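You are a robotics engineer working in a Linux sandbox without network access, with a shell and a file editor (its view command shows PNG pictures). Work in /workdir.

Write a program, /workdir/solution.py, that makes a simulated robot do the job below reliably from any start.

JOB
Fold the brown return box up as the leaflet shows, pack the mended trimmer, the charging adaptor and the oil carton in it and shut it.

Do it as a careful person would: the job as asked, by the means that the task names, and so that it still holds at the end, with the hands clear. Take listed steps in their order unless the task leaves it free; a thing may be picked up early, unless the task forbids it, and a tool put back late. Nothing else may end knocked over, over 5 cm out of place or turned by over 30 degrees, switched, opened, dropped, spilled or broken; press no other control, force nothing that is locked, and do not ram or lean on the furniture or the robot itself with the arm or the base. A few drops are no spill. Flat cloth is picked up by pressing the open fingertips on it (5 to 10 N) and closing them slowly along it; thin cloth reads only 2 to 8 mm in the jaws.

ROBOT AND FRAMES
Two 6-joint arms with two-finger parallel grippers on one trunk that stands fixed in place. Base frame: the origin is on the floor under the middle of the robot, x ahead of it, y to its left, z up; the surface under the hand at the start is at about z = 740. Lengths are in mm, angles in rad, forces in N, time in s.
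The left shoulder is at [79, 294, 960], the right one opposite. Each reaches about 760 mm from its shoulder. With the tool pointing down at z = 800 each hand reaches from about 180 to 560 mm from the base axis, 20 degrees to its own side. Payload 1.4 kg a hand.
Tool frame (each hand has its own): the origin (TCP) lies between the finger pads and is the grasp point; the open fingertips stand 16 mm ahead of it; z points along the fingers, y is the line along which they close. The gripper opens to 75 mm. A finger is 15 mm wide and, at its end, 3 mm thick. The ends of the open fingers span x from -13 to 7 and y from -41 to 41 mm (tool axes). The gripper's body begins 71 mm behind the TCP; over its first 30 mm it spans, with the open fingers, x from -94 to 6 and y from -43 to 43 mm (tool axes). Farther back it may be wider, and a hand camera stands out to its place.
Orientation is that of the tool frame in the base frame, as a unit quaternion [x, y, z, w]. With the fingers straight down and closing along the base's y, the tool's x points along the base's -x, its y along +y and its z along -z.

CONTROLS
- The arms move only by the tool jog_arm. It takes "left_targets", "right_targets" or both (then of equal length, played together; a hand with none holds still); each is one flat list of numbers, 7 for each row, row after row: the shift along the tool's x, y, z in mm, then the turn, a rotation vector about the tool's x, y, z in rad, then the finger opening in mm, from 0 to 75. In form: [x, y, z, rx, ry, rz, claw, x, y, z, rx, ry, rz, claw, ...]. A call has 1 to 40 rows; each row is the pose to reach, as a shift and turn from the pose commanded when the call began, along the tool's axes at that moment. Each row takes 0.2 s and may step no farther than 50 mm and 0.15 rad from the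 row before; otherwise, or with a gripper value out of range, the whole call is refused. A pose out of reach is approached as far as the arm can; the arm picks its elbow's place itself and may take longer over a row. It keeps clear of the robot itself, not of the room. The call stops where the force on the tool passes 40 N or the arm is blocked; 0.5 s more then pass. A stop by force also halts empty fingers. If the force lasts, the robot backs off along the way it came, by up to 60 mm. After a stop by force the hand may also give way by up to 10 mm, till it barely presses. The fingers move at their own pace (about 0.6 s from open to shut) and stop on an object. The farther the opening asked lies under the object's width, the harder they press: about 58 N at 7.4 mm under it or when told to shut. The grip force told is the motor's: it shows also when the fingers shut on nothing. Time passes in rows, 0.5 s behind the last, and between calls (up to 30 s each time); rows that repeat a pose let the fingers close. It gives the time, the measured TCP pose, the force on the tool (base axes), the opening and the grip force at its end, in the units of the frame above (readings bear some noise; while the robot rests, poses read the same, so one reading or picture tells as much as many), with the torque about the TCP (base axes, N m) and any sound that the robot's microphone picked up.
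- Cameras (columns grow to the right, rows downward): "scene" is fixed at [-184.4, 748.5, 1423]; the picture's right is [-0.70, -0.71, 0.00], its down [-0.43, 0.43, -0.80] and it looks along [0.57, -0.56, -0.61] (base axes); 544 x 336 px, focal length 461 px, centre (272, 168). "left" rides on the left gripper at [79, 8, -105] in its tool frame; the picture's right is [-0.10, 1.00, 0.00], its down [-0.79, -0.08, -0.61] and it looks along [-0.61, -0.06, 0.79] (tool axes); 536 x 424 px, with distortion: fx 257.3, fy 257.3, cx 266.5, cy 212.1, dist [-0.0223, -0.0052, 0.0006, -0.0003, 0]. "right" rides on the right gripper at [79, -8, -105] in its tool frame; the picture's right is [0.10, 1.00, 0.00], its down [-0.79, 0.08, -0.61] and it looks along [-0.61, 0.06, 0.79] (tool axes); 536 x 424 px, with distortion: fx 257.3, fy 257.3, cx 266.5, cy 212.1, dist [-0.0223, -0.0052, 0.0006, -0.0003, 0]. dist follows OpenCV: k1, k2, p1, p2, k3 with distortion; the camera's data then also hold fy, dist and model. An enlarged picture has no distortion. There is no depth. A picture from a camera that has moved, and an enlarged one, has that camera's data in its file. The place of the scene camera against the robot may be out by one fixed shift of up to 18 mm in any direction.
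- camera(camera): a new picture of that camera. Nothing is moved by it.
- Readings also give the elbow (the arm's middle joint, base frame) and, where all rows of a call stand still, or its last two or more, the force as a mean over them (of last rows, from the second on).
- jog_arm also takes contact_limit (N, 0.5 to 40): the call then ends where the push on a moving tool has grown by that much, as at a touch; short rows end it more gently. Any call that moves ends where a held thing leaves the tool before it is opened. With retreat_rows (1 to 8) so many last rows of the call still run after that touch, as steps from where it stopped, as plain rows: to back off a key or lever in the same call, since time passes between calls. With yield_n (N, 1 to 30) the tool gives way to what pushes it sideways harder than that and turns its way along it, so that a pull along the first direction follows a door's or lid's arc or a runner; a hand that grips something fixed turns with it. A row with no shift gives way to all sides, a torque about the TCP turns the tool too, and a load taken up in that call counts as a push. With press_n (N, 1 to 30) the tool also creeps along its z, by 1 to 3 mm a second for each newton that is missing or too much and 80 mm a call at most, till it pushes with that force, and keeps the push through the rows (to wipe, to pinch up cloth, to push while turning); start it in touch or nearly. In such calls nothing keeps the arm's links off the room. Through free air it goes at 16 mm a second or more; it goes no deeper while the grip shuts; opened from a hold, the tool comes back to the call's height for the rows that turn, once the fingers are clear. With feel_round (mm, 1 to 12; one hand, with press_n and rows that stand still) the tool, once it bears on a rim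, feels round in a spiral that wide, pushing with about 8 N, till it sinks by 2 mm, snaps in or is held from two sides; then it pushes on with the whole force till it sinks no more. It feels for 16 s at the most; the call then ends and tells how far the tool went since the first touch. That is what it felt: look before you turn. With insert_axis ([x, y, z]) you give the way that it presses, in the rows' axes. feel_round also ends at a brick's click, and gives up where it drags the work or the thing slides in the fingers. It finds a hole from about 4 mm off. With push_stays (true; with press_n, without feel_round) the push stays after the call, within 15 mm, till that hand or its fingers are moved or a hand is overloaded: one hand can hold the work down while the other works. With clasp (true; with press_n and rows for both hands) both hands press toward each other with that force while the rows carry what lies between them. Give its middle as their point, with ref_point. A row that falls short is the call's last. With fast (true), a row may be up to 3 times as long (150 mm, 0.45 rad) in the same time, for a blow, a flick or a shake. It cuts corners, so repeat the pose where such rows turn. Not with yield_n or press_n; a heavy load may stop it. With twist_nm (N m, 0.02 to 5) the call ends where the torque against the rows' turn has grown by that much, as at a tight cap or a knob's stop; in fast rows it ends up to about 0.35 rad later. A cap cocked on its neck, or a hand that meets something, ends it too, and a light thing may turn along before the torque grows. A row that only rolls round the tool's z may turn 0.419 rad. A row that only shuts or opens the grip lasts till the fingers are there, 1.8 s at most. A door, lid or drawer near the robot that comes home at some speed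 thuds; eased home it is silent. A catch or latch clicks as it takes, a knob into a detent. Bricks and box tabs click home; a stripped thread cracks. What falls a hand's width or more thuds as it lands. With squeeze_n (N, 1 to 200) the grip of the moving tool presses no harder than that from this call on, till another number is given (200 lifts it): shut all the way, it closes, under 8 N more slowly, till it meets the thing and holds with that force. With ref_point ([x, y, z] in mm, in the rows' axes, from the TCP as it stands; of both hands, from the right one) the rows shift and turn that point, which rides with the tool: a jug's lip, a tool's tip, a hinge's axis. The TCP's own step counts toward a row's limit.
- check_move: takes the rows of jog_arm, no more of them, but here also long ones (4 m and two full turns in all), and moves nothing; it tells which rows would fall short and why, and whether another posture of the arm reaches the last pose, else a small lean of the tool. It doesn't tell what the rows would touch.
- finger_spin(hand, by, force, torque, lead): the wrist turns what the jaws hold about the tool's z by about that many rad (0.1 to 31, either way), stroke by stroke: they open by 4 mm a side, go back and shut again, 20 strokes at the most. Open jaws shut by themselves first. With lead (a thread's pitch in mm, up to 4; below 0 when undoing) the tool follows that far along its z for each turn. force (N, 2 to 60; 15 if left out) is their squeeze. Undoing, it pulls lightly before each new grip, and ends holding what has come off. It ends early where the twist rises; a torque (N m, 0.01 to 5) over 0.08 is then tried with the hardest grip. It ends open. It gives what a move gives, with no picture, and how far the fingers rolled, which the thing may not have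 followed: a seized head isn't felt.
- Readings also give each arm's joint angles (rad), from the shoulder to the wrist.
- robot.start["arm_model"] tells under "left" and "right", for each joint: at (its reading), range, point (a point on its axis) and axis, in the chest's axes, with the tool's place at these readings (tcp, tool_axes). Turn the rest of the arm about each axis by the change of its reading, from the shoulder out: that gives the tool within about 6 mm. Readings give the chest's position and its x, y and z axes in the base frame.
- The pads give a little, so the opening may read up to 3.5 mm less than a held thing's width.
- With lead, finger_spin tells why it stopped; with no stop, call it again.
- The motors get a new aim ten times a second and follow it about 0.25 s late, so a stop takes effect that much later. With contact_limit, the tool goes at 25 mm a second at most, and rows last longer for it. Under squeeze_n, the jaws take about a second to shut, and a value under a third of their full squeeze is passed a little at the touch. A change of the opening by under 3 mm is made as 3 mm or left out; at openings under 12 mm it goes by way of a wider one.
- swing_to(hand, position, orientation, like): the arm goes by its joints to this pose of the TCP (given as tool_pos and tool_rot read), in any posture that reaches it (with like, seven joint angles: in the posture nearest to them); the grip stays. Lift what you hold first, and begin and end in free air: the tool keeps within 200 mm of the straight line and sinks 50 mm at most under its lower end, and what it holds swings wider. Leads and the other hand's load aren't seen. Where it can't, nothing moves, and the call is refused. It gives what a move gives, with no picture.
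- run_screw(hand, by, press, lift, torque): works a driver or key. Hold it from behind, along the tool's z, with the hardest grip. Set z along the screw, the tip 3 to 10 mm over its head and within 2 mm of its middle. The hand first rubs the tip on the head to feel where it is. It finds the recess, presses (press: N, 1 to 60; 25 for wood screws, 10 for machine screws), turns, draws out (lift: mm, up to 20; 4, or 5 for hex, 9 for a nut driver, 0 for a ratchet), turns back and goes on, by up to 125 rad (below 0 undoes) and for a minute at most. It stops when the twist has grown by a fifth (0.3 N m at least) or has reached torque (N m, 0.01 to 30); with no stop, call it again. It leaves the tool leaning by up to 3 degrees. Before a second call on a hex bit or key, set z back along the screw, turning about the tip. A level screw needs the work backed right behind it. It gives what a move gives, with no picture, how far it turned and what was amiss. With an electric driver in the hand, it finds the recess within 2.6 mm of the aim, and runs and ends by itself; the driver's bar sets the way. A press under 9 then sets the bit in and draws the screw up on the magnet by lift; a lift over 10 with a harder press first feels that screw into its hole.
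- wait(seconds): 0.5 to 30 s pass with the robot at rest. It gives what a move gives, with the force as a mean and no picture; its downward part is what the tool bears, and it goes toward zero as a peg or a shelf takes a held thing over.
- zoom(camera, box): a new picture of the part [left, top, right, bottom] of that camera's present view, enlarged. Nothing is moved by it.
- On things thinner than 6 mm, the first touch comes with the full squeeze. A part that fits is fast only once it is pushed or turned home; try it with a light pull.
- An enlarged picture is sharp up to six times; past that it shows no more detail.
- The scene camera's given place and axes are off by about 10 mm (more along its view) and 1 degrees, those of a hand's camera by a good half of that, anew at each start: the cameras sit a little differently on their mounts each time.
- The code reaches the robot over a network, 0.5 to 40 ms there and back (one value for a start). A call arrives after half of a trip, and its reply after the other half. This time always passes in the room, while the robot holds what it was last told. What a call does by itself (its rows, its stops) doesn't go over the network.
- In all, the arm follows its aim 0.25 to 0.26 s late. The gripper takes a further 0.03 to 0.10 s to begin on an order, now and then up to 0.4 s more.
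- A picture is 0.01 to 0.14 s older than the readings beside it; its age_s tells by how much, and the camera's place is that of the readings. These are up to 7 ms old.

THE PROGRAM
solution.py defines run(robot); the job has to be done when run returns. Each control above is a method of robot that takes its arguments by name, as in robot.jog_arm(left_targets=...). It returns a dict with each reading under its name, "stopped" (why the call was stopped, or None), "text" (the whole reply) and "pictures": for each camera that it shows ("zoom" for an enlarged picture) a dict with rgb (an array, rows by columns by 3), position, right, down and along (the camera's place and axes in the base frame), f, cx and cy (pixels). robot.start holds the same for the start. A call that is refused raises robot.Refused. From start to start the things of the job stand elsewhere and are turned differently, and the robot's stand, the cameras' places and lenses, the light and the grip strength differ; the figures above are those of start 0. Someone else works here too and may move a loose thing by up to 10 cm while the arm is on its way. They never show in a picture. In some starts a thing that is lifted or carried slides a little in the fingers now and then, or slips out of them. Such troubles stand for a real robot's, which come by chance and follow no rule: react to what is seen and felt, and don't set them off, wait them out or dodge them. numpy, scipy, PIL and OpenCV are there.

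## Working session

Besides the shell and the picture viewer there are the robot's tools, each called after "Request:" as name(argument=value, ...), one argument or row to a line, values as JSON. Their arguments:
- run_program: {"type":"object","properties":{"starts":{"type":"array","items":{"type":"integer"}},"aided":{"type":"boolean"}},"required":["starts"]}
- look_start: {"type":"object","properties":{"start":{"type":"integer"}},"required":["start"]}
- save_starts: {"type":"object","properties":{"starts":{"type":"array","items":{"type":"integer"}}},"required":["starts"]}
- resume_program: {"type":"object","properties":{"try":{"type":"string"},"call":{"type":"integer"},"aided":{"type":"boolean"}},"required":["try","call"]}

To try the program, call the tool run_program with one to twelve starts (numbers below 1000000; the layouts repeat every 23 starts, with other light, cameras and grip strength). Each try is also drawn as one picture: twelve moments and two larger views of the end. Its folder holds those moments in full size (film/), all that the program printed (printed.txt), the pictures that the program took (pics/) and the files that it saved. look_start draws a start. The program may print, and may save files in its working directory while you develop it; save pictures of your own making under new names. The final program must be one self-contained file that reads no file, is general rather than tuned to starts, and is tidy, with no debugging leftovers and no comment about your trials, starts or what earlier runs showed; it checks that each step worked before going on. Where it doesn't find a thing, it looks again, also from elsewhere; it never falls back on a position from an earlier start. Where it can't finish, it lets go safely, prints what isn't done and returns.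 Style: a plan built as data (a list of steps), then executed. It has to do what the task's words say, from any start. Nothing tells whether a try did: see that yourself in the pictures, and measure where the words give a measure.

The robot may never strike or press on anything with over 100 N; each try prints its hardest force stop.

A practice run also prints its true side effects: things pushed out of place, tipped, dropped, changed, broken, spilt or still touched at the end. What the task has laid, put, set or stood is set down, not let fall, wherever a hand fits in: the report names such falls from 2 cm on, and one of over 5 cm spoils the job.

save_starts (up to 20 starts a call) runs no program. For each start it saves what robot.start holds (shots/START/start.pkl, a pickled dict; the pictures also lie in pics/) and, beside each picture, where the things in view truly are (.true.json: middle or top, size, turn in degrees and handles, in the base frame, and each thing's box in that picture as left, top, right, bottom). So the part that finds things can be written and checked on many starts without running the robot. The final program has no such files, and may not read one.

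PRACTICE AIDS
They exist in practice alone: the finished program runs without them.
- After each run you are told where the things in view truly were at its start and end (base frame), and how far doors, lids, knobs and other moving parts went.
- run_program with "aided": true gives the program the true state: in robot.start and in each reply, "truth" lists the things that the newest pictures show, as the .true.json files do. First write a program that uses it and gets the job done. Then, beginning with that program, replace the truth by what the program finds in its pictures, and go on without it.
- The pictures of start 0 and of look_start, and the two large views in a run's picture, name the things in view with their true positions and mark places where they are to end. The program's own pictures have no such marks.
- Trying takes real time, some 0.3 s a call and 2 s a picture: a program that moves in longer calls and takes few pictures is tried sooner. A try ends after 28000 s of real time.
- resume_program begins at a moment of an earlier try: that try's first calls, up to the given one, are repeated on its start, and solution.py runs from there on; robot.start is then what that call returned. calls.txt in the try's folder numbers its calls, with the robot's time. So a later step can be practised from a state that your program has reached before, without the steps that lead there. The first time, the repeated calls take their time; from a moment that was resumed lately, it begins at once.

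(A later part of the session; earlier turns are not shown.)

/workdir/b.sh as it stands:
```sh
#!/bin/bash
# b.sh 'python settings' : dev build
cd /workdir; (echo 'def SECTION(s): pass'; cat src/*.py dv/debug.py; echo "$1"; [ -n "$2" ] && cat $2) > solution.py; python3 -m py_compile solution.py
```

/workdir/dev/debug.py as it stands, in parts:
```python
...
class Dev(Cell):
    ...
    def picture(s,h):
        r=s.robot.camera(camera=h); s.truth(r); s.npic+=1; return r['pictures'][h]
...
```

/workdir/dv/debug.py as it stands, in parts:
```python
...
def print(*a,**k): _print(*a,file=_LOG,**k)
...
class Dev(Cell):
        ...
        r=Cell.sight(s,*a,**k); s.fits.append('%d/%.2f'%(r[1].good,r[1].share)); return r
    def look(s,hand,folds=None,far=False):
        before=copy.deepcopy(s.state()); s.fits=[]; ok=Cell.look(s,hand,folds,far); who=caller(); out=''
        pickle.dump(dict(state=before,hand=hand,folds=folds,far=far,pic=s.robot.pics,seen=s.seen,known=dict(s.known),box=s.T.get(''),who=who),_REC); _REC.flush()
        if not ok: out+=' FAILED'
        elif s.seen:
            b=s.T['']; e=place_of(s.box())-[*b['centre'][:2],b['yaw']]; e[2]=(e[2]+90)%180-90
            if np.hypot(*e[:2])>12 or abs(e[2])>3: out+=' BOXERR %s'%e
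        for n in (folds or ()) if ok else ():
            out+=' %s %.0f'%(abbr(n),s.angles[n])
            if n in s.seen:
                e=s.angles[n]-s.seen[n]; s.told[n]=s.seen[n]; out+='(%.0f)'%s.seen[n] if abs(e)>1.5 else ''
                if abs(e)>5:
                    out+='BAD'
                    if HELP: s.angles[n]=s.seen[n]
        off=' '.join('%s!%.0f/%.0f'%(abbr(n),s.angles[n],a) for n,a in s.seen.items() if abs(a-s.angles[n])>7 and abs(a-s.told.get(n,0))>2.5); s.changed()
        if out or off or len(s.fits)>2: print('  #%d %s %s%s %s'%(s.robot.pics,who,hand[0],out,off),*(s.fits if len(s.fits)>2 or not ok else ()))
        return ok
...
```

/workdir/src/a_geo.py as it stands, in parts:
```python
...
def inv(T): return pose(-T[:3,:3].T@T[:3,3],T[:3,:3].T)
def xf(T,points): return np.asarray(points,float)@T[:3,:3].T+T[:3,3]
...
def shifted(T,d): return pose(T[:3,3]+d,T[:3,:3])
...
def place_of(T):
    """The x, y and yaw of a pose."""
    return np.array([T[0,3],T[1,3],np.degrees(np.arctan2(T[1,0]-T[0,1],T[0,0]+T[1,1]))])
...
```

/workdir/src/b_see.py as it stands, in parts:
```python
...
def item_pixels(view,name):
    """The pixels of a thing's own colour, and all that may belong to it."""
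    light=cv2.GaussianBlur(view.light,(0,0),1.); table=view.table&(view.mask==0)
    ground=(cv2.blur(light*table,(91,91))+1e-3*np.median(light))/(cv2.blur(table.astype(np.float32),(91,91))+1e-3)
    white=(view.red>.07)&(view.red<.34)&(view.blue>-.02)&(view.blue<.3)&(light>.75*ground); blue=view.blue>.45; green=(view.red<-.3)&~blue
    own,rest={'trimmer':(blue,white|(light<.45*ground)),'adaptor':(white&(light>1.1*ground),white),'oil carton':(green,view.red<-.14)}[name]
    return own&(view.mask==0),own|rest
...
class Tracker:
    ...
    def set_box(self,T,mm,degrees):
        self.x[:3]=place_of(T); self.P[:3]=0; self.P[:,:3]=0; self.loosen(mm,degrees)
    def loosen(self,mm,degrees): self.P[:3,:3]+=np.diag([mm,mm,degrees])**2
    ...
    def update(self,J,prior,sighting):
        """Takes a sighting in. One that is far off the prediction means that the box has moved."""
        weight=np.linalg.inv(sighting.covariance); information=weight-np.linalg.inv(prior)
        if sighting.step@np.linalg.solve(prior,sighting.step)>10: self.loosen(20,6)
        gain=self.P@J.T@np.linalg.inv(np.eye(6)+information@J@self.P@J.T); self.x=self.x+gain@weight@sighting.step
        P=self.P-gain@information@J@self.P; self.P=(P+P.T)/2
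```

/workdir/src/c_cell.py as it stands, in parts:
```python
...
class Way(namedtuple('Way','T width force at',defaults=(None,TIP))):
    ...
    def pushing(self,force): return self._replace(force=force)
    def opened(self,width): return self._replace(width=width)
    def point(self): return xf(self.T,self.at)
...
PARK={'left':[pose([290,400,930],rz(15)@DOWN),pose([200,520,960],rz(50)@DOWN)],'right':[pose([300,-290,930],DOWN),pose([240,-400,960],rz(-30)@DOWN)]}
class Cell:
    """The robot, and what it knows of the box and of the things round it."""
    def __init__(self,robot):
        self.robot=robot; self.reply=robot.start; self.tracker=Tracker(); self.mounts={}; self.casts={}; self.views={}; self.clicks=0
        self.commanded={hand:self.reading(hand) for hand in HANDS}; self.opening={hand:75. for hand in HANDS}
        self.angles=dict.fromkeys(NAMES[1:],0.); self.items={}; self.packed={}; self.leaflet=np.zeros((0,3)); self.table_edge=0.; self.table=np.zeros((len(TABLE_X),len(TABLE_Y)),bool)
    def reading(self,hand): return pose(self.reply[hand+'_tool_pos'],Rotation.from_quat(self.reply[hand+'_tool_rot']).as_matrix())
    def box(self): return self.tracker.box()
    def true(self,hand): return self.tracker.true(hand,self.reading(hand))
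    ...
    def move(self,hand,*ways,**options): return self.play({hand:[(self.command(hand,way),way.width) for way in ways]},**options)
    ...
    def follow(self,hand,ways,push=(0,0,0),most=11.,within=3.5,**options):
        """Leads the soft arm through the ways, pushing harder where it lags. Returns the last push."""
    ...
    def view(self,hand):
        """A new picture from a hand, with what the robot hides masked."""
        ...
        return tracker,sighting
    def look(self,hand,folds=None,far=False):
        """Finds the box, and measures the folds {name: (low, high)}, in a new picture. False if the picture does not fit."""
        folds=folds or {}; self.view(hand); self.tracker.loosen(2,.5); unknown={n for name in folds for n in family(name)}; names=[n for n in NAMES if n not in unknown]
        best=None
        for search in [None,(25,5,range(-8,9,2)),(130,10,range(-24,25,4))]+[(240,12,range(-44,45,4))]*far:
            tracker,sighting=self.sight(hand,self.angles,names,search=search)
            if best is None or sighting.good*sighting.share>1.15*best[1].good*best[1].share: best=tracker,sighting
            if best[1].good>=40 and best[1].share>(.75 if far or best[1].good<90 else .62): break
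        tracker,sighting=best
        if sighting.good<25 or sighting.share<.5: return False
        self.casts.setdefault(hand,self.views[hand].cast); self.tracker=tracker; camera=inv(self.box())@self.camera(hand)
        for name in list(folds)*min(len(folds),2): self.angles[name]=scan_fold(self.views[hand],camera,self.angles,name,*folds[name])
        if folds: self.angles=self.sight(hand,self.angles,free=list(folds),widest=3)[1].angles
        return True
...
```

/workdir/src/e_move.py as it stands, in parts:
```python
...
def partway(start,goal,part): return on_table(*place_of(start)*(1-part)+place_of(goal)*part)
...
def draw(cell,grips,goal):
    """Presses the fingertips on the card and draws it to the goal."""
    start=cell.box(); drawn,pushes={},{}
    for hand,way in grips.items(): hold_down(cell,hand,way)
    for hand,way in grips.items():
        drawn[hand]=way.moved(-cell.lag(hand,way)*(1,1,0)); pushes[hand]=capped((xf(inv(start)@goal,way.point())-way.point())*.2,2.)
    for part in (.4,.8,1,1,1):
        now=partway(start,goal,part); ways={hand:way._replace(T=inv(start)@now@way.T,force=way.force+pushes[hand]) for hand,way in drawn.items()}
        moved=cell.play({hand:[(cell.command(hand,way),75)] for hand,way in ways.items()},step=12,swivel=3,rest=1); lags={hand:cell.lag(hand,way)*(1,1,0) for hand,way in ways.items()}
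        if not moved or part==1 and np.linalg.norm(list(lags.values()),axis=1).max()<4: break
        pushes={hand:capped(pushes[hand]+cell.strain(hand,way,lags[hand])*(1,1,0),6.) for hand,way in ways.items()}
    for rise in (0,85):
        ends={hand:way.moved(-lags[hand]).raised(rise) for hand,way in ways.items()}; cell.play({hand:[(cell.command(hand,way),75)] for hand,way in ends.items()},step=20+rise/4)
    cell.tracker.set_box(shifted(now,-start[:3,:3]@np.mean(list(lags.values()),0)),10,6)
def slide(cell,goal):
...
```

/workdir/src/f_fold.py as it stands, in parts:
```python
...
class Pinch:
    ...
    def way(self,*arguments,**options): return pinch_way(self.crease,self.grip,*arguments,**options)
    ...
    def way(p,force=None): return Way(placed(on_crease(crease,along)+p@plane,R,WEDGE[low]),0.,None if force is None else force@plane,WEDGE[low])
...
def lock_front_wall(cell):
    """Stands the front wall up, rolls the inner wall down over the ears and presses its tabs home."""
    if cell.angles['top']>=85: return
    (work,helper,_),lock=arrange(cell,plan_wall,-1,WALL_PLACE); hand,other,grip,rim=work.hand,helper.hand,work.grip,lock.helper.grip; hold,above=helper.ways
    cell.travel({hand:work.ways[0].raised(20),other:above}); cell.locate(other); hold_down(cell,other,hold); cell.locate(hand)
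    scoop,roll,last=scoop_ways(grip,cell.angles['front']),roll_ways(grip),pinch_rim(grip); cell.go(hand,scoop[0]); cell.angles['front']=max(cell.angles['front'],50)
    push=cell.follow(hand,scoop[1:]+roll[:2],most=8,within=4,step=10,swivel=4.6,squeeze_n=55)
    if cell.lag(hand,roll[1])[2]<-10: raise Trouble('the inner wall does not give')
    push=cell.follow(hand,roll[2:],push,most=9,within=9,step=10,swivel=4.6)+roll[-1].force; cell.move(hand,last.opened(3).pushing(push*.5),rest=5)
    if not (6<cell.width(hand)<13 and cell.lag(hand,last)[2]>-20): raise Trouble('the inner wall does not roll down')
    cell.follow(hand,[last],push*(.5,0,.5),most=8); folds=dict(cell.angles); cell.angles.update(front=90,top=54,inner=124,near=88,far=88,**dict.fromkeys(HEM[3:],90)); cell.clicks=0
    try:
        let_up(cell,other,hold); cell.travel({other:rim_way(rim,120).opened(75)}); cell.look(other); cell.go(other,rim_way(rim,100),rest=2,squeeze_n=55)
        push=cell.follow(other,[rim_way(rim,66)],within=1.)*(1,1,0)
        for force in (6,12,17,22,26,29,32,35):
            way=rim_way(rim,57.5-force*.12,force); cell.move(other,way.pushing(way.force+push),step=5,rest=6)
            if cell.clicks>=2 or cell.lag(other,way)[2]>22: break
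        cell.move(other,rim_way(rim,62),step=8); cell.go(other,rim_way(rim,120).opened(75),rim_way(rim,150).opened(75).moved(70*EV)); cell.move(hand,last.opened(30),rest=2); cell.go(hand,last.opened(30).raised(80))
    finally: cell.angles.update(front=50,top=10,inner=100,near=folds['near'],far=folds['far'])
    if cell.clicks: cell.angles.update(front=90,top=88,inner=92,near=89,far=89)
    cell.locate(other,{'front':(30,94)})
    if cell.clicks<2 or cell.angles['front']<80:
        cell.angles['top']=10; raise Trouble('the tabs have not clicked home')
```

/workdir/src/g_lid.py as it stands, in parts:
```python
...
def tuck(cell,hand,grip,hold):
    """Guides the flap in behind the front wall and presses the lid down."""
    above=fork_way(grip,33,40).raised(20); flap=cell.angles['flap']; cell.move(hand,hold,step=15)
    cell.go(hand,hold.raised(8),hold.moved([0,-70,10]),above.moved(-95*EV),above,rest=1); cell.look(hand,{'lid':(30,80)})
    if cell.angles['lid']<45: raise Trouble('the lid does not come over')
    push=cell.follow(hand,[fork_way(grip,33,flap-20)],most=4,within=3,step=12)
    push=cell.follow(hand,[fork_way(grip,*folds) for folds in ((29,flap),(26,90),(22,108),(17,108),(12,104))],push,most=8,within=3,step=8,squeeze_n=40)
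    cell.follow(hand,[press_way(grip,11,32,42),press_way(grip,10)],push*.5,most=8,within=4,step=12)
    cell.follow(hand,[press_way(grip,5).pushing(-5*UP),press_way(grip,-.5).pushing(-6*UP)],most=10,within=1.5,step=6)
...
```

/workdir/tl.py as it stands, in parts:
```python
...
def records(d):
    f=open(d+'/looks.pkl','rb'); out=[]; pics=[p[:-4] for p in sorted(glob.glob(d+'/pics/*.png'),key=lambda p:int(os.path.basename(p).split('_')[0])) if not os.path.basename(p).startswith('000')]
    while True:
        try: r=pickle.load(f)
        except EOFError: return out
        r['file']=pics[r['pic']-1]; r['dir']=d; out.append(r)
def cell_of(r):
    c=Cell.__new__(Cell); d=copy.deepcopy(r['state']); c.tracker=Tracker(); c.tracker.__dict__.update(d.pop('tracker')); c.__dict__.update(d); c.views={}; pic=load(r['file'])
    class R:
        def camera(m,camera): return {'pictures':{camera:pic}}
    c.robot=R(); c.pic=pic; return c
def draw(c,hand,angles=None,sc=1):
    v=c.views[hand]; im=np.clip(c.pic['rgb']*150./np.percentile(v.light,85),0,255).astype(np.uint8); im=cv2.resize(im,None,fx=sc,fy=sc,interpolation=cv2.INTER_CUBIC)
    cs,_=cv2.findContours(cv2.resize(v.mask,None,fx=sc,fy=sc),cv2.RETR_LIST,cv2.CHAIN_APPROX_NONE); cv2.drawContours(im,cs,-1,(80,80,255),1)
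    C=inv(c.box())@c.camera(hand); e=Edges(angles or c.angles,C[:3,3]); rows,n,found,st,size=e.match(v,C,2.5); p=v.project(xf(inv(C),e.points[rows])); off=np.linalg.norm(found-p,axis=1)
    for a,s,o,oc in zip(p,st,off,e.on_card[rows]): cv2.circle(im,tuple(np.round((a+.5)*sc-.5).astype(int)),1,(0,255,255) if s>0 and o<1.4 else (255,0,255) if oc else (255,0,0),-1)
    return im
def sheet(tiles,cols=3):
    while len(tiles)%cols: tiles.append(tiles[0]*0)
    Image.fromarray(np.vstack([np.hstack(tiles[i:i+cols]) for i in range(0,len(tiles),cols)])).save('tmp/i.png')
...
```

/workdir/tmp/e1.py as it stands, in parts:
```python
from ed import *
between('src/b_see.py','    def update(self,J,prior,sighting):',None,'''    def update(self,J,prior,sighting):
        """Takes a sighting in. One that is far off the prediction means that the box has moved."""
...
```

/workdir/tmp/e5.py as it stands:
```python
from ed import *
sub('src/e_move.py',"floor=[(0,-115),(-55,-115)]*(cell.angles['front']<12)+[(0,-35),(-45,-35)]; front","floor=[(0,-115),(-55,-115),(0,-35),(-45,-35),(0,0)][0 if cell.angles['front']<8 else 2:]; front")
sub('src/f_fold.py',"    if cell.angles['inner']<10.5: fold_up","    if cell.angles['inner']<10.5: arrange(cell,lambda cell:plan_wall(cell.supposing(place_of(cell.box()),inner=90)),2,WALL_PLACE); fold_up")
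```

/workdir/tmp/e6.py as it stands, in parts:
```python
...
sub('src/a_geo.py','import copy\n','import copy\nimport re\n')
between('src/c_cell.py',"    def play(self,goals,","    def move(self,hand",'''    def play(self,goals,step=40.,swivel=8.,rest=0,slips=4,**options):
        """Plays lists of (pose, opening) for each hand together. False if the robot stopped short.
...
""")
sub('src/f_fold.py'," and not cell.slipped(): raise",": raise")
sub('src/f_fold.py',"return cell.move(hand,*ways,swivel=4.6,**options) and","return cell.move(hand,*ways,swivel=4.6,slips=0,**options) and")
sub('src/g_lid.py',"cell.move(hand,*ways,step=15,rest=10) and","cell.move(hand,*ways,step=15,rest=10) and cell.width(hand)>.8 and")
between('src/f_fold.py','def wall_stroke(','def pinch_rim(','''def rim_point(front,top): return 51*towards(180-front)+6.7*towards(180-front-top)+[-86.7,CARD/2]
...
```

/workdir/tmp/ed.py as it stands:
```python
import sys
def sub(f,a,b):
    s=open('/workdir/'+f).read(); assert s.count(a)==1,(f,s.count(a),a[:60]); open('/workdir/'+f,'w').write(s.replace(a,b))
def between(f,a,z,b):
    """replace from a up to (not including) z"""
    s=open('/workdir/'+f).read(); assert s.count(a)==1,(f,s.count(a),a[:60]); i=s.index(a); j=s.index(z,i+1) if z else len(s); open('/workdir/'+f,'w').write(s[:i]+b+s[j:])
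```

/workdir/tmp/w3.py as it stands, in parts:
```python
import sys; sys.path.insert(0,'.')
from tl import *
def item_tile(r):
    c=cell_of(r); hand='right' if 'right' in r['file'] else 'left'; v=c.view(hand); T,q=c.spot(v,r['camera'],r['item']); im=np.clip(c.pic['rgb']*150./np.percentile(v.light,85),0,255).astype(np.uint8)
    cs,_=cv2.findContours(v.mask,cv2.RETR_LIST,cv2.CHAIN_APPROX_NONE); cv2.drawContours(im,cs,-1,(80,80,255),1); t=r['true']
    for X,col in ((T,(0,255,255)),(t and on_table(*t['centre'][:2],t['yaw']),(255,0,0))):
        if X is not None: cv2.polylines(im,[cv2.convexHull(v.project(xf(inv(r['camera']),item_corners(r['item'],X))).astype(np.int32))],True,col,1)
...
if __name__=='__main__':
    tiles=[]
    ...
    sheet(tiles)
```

View /workdir/tmp/i.png

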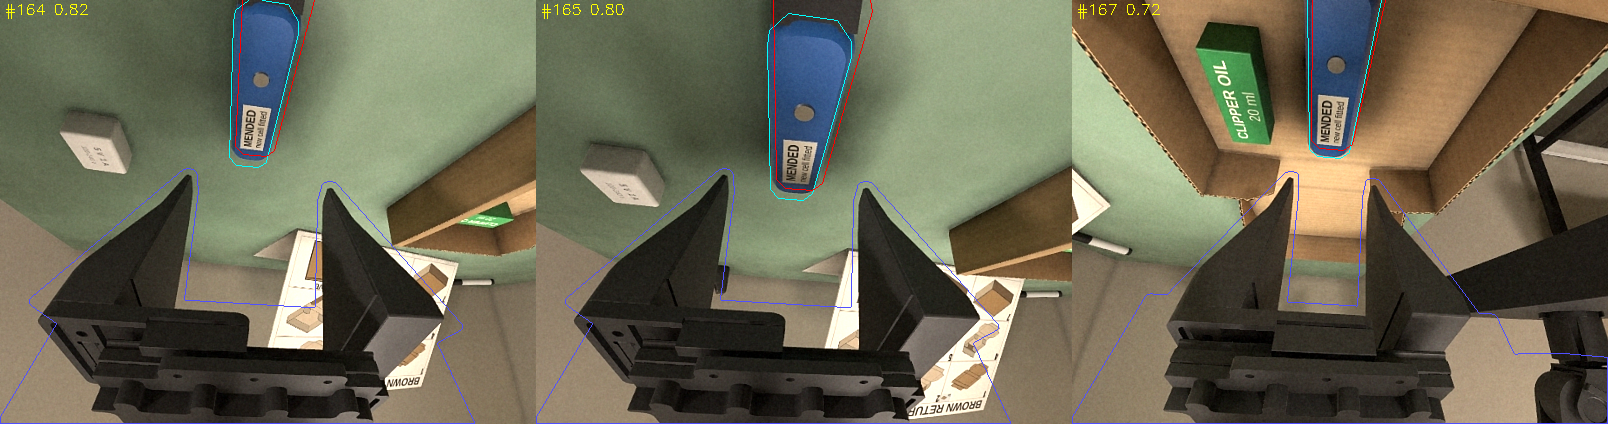

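```bash
cd /workdir; cp -r src bak/src_069; PYTHONPATH=tmp python3 - <<'P'
from ed import *
sub('src/b_see.py',"white=(view.red>.07)&(view.red<.34)&(view.blue>-.02)&(view.blue<.3)&(light>.75*ground); blue","grey=(view.red>.07)&(view.red<.34)&(view.blue>-.02)&(view.blue<.45); white=grey&(view.blue<.3)&(light>.75*ground); blue")
sub('src/b_see.py',"(blue,white|(light<.45*ground))","(blue,grey|(light<.45*ground))")
# lock
sub('src/f_fold.py',"    cell.follow(hand,[last],push*(.5,0,.5),most=8); folds=","    cell.move(hand,last.opened(14.5).pushing(push*(.5,0,.5)),rest=2); cell.follow(hand,[last,last],push*(.5,0,.5),most=8); folds=")
sub('src/f_fold.py',"front=90,top=88,inner=92,near=89","front=90,top=78,inner=102,near=89")
sub('src/e_move.py',"cell.angles['top']>=85","cell.angles['top']>=70")
sub('src/f_fold.py',"cell.angles['top']>=85","cell.angles['top']>=70")
# draw
sub('src/e_move.py',"""    for part in (.4,.8,1,1,1):
        now=partway(start,goal,part);""","""    travel=max(np.linalg.norm(xf(inv(start)@goal,way.point())-way.point()) for way in grips.values()); end=min(1.1+6/travel,1.6)
    for part in (.4,.8,1,1,1):
        now=partway(start,goal,part*end);""")
sub('src/e_move.py',"set_box(shifted(now,-start","set_box(shifted(partway(start,goal,part),-start")
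# mask packed things
sub('src/c_cell.py',"""        folds=folds or {}; self.view(hand); self.tracker.loosen(2,.5);""","""        folds=folds or {}; view=self.view(hand); self.tracker.loosen(2,.5);""")
P
python3 tmp/w3.py 069_13:164,165,167; cat ts.py | head -40; grep -n "carry\|tuck\|lift_lid" runs/069_start13/log.txt | head -20; cat tl.py | head -30
```

```text
import os,sys,pickle,glob,time
SECTION=lambda s:None
exec(''.join(open('src/'+f).read() for f in sorted(os.listdir('src')) if f.endswith('.py')))
np.set_printoptions(precision=2,suppress=True,linewidth=200)
from vt import truth,trueB,camT
TN={'trimmer':'mended trimmer','adaptor':'charging adaptor','oil carton':'oil carton'}
class Done(Exception): pass
def test(s):
    data=pickle.load(open(f'runs/064_start{s}/survey.pkl','rb')); start=pickle.load(open(f'shots/{s}/start.pkl','rb')); i=[-1]; log=[]
    class R:
        def camera(m,camera): return data[min(i[0],1)*2+HANDS.index(camera)][1]
    r=R(); r.start=start; c=Cell(r)
    def travel(ways):
        i[0]+=1; c.reply=dict(start)
        for k,h in enumerate(HANDS):
            T=camT(data[min(i[0],1)*2+k][1]['pictures'][h])@inv(MOUNT[h]); c.reply[h+'_tool_pos']=T[:3,3]; c.reply[h+'_tool_rot']=Rotation.from_matrix(T[:3,:3]).as_quat()
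    c.travel=travel; sight=c.sight; spot=c.spot
    def s2(*a,**k): t,g=sight(*a,**k); return t,g
    def s3(v,cam,n):
        f=spot(v,cam,n); log.append('%s%.2f'%(n[0],f[1])); return f
    c.sight=s2; c.spot=s3; t=time.time(); survey(c); T=truth(s); B=trueB(s); D=B@inv(c.box())
    err={n[0]:(lambda e:np.r_[e[:2],(e[2]+90)%180-90].round().astype(int).tolist())(place_of(inv(on_table(*T[TN[n]]['centre'][:2],T[TN[n]]['yaw']))@D@P)) for n,P in c.items.items()}
    print(s,'box',(place_of(c.box())-place_of(B)).round(1),'edge',c.table_edge,'foot',c.leaflet[[0,-16],:2].round().astype(int).tolist(),err,'n',i[0]+1,'%.0fs'%(time.time()-t)); 
    if V: print('    ',' '.join(log))
    return c
if __name__=='__main__':
    V=True; env={}
    for s in map(int,sys.argv[1:] or '0 2 7 8 10 11 12 14 15 16 19 20'.split()):
        try: c=test(s); env[s]={k:getattr(c,k) for k in('leaflet','table_edge','table','items')}
        except Trouble as e: print(s,e)
    if len(env)>8: pickle.dump(env,open('tmp/env.pkl','wb'))
157:  #163 carry spot 0.95 [-4.  4.  0.] z15
163:  #167 carry spot 0.72 [-11.   2.   1.] z15
169:  #170 carry r FAILED  159/0.49 159/0.49 158/0.49
170:  #171 carry spot 0.91 [-3. -3. -1.] z15
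174:  #173 lift_lid l  68/0.60 69/0.60 69/0.60
175:  #174 lift_lid l FAILED  0/0.00 0/0.00 31/0.35
176:  #175 lift_lid l back 12(11) lid -5(-2) 
177:  #176 tuck r lid 81(56)BAD top!88/77 40/0.54 49/0.35 49/0.35 129/0.79
"""offline replay of recorded looks"""
import os,sys,pickle,time,glob
os.environ['OMP_NUM_THREADS']=os.environ['OPENBLAS_NUM_THREADS']='1'
SECTION=lambda s:None
for f in sorted(os.listdir('src')):
    if f.endswith('.py'): exec(compile(open('src/'+f).read(),'src/'+f,'exec'))
from vt import load
from PIL import Image
np.set_printoptions(precision=1,suppress=True,linewidth=200)
def records(d):
    f=open(d+'/looks.pkl','rb'); out=[]; pics=[p[:-4] for p in sorted(glob.glob(d+'/pics/*.png'),key=lambda p:int(os.path.basename(p).split('_')[0])) if not os.path.basename(p).startswith('000')]
    while True:
        try: r=pickle.load(f)
        except EOFError: return out
        r['file']=pics[r['pic']-1]; r['dir']=d; out.append(r)
def cell_of(r):
    c=Cell.__new__(Cell); d=copy.deepcopy(r['state']); c.tracker=Tracker(); c.tracker.__dict__.update(d.pop('tracker')); c.__dict__.update(d); c.views={}; pic=load(r['file'])
    class R:
        def camera(m,camera): return {'pictures':{camera:pic}}
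    c.robot=R(); c.pic=pic; return c
def draw(c,hand,angles=None,sc=1):
    v=c.views[hand]; im=np.clip(c.pic['rgb']*150./np.percentile(v.light,85),0,255).astype(np.uint8); im=cv2.resize(im,None,fx=sc,fy=sc,interpolation=cv2.INTER_CUBIC)
    cs,_=cv2.findContours(cv2.resize(v.mask,None,fx=sc,fy=sc),cv2.RETR_LIST,cv2.CHAIN_APPROX_NONE); cv2.drawContours(im,cs,-1,(80,80,255),1)
    C=inv(c.box())@c.camera(hand); e=Edges(angles or c.angles,C[:3,3]); rows,n,found,st,size=e.match(v,C,2.5); p=v.project(xf(inv(C),e.points[rows])); off=np.linalg.norm(found-p,axis=1)
    for a,s,o,oc in zip(p,st,off,e.on_card[rows]): cv2.circle(im,tuple(np.round((a+.5)*sc-.5).astype(int)),1,(0,255,255) if s>0 and o<1.4 else (255,0,255) if oc else (255,0,0),-1)
    return im
def sheet(tiles,cols=3):
    while len(tiles)%cols: tiles.append(tiles[0]*0)
    Image.fromarray(np.vstack([np.hstack(tiles[i:i+cols]) for i in range(0,len(tiles),cols)])).save('tmp/i.png')
if __name__=='__main__':
```

View /workdir/tmp/i.png

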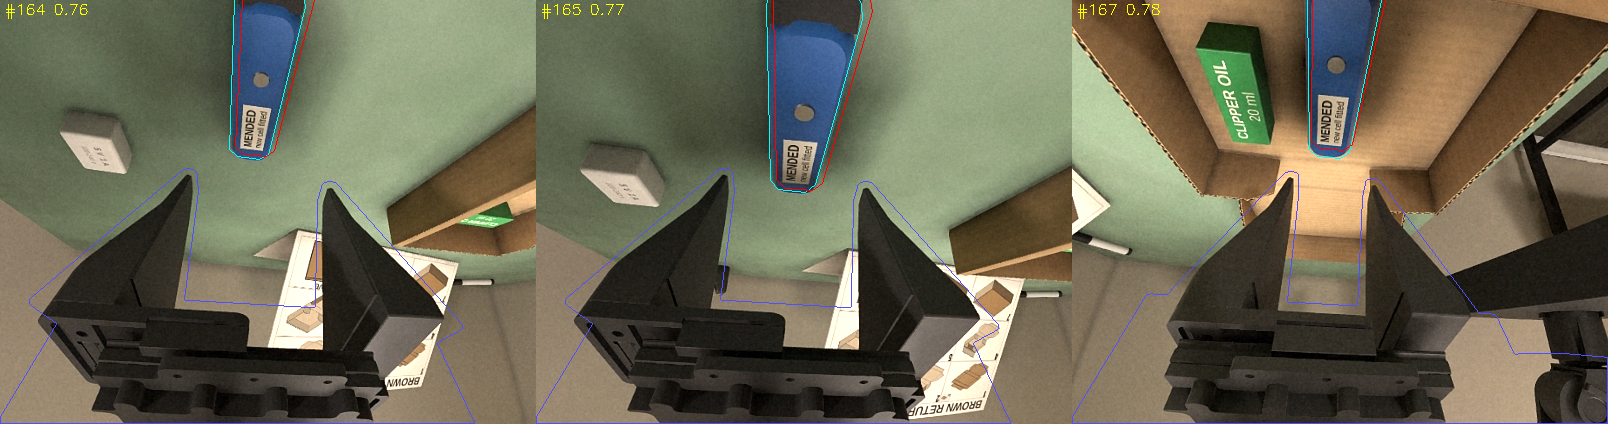

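```bash
cd /workdir; sed -n 30,60p tl.py; cat > tmp/w4.py <<'P'
import sys; sys.path.insert(0,'.')
from tl import *
R={r['pic']:r for r in records('runs/069_start13') if 'item' not in r}; tiles=[]
for p in (170,172,173,174,175,176):
    r=R[p]; r['state']['angles'].update(top=78,inner=102); c=cell_of(r); print(p,{k:round(a) for k,a in c.angles.items()},{k:round(a) for k,a in r['known'].items()})
    ok=c.look(r['hand'],r['folds'],r['far']); print(ok,{n:c.angles[n] for n in r['folds'] or ()}); tiles.append(draw(c,r['hand']))
sheet(tiles)
P
python3 tmp/w4.py
```

```text
if __name__=='__main__':
    tiles=[]
    for a in sys.argv[1:]:
        run,ps=a.split(':'); R={r['pic']:r for r in records(glob.glob('runs/'+run.replace('_','_start'))[0]) if 'hand' in r}
        for p in ps.split(','):
            r=R[int(p.strip('t'))]; c=cell_of(r); ok=c.look(r['hand'],r['folds'],r['far']); im=draw(c,r['hand'],{**c.angles,**r['known']} if 't' in p else None)
            cv2.putText(im,'%s #%s %s '%(run,p,ok)+' '.join('%s %.0f(%.0f)'%(n,c.angles[n],r['known'].get(n,0)) for n in r['folds'] or ()),(4,14),0,.5,(255,255,0)); tiles.append(im)
    sheet(tiles)
170 {'front': 93, 'top': 78, 'inner': 102, 'back': 0, 'lid': 0, 'flap': 71, 'near': 89, 'near front ear': 90, 'near back ear': 87, 'near wing': 90, 'far': 89, 'far front ear': 90, 'far back ear': 86, 'far wing': 97} {'near back ear': 84, 'near wing': 86, 'near': 89, 'back': 0, 'inner': 102, 'lid': 0, 'top': 78, 'near front ear': 90, 'front': 90, 'flap': 69, 'far back ear': 86, 'far': 89, 'far wing': 96, 'far front ear': 90}
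False {}
172 {'front': 93, 'top': 78, 'inner': 102, 'back': 0, 'lid': 0, 'flap': 71, 'near': 89, 'near front ear': 90, 'near back ear': 87, 'near wing': 90, 'far': 89, 'far front ear': 90, 'far back ear': 86, 'far wing': 97} {'near back ear': 84, 'near wing': 86, 'near': 89, 'back': 0, 'inner': 102, 'lid': 0, 'top': 78, 'near front ear': 90, 'front': 90, 'flap': 69, 'far back ear': 86, 'far': 89, 'far wing': 96, 'far front ear': 90}
True {}
173 {'front': 93, 'top': 78, 'inner': 102, 'back': 0, 'lid': 0, 'flap': 71, 'near': 89, 'near front ear': 90, 'near back ear': 87, 'near wing': 90, 'far': 89, 'far front ear': 90, 'far back ear': 86, 'far wing': 97} {'near back ear': 84, 'near wing': 86, 'near': 89, 'back': 0, 'inner': 102, 'lid': 0, 'top': 78, 'near front ear': 90, 'front': 90, 'flap': 69, 'far back ear': 86, 'far': 89, 'far wing': 96, 'far front ear': 90}
True {}
174 {'front': 93, 'top': 78, 'inner': 102, 'back': 17, 'lid': 0, 'flap': 71, 'near': 89, 'near front ear': 90, 'near back ear': 87, 'near wing': 90, 'far': 89, 'far front ear': 90, 'far back ear': 86, 'far wing': 97} {'near back ear': 84, 'near wing': 86, 'near': 89, 'back': 11, 'inner': 102, 'lid': -2, 'top': 77, 'near front ear': 90, 'front': 90, 'flap': 69, 'far back ear': 86, 'far': 89, 'far wing': 96, 'far front ear': 90}
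False {'back': 17, 'lid': 0.0}
175 {'front': 93, 'top': 78, 'inner': 102, 'back': 17, 'lid': 0, 'flap': 71, 'near': 89, 'near front ear': 90, 'near back ear': 87, 'near wing': 90, 'far': 89, 'far front ear': 90, 'far back ear': 86, 'far wing': 97} {'near back ear': 85, 'near wing': 86, 'near': 89, 'back': 11, 'inner': 102, 'lid': -2, 'top': 77, 'near front ear': 90, 'front': 90, 'flap': 69, 'far back ear': 86, 'far': 89, 'far wing': 96, 'far front ear': 90}
True {'back': np.float64(12.309195742615268), 'lid': np.float64(-4.541279155311913)}
176 {'front': 93, 'top': 78, 'inner': 102, 'back': 89, 'lid': 57, 'flap': 71, 'near': 89, 'near front ear': 90, 'near back ear': 87, 'near wing': 90, 'far': 89, 'far front ear': 90, 'far back ear': 86, 'far wing': 97} {'near back ear': 90, 'near wing': 86, 'near': 89, 'back': 90, 'inner': 102, 'lid': 56, 'top': 77, 'near front ear': 90, 'front': 90, 'flap': 69, 'far back ear': 90, 'far': 89, 'far wing': 96, 'far front ear': 90}
True {'lid': np.float64(80.7621635868648)}
```

View /workdir/tmp/i.png

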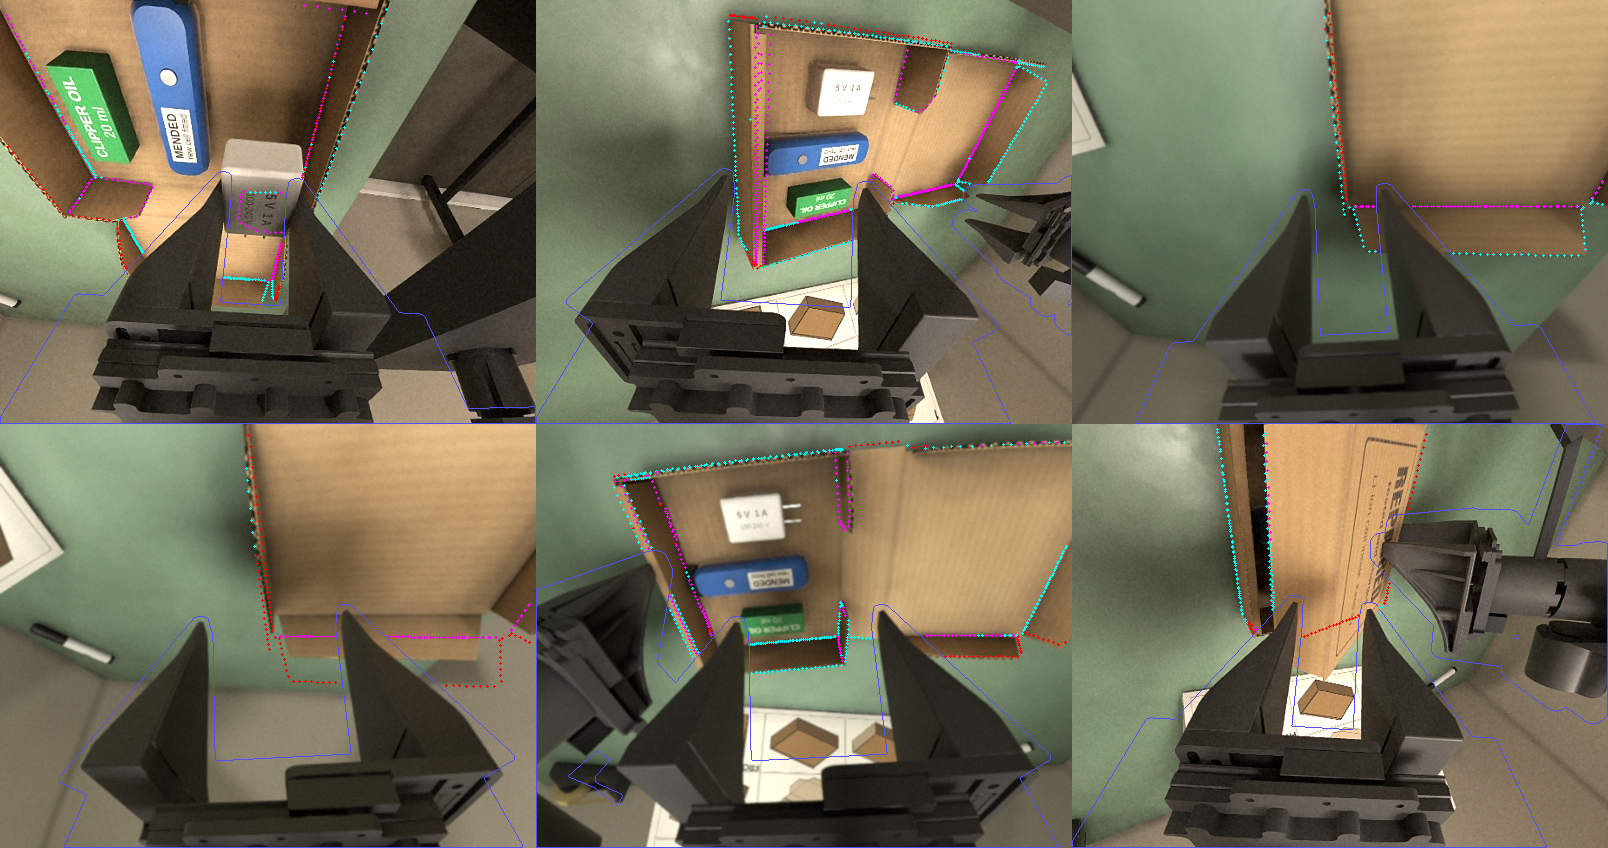

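```bash
cd /workdir; PYTHONPATH=tmp python3 - <<'P'
from ed import *
sub('src/c_cell.py','''    def look(self,hand,folds=None,far=False):
        """Finds the box, and measures the folds {name: (low, high)}, in a new picture. False if the picture does not fit."""
        folds=folds or {}; view=self.view(hand);''','''    def look(self,hand,folds=None,far=False,held=False):
        """Finds the box, and measures the folds {name: (low, high)}, in a new picture. False if the picture does not fit."""
        folds=folds or {}; self.view(hand);''')
sub('src/c_cell.py',"for search in [None,(25,5,range(-8,9,2)),(130,10,range(-24,25,4))]+[(240,12,range(-44,45,4))]*far:","for search in SEARCHES[:1 if held else 4 if far else 3]:")
sub('src/c_cell.py',"class Cell:","SEARCHES=(None,(25,5,range(-8,9,2)),(130,10,range(-24,25,4)),(240,12,range(-44,45,4)))\nclass Cell:")
sub('src/g_lid.py',"cell.look(hand,{'lid':(30,80)})","cell.look(hand,{'lid':(30,70)},held=True)")
sub('dv/debug.py',"def look(s,hand,folds=None,far=False):","def look(s,hand,folds=None,far=False,held=False):")
sub('dv/debug.py',"ok=Cell.look(s,hand,folds,far)","ok=Cell.look(s,hand,folds,far,held)")
sub('dv/debug.py',"folds=folds,far=far,","folds=folds,far=far,held=held,")
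sub('tl.py',"ok=c.look(r['hand'],r['folds'],r['far'])","ok=c.look(r['hand'],r['folds'],r['far'],r.get('held',False))")
P
cat > tmp/w4.py <<'P'
import sys; sys.path.insert(0,'.')
from tl import *
R={r['pic']:r for r in records('runs/069_start13') if 'item' not in r}; tiles=[]
for p in (176,):
    r=R[p]; r['state']['angles'].update(top=78,inner=102); c=cell_of(r); c.view('right'); tiles.append(draw(c,'right')); b=place_of(c.box())
    ok=c.look(r['hand'],{'lid':(30,70)},held=True); print(ok,c.angles['lid'],b,place_of(c.box()),r['box']['centre'],r['box']['yaw']); tiles.append(draw(c,r['hand']))
sheet(tiles)
P
python3 tmp/w4.py; ./b.sh 'LAST=0; LIMIT=400'
```

```text
True 58.15695983186696 [405.5 108.3   3.4] [406.8 110.7   3.3] [408.0, 112.0, 741.0] 3.0
```

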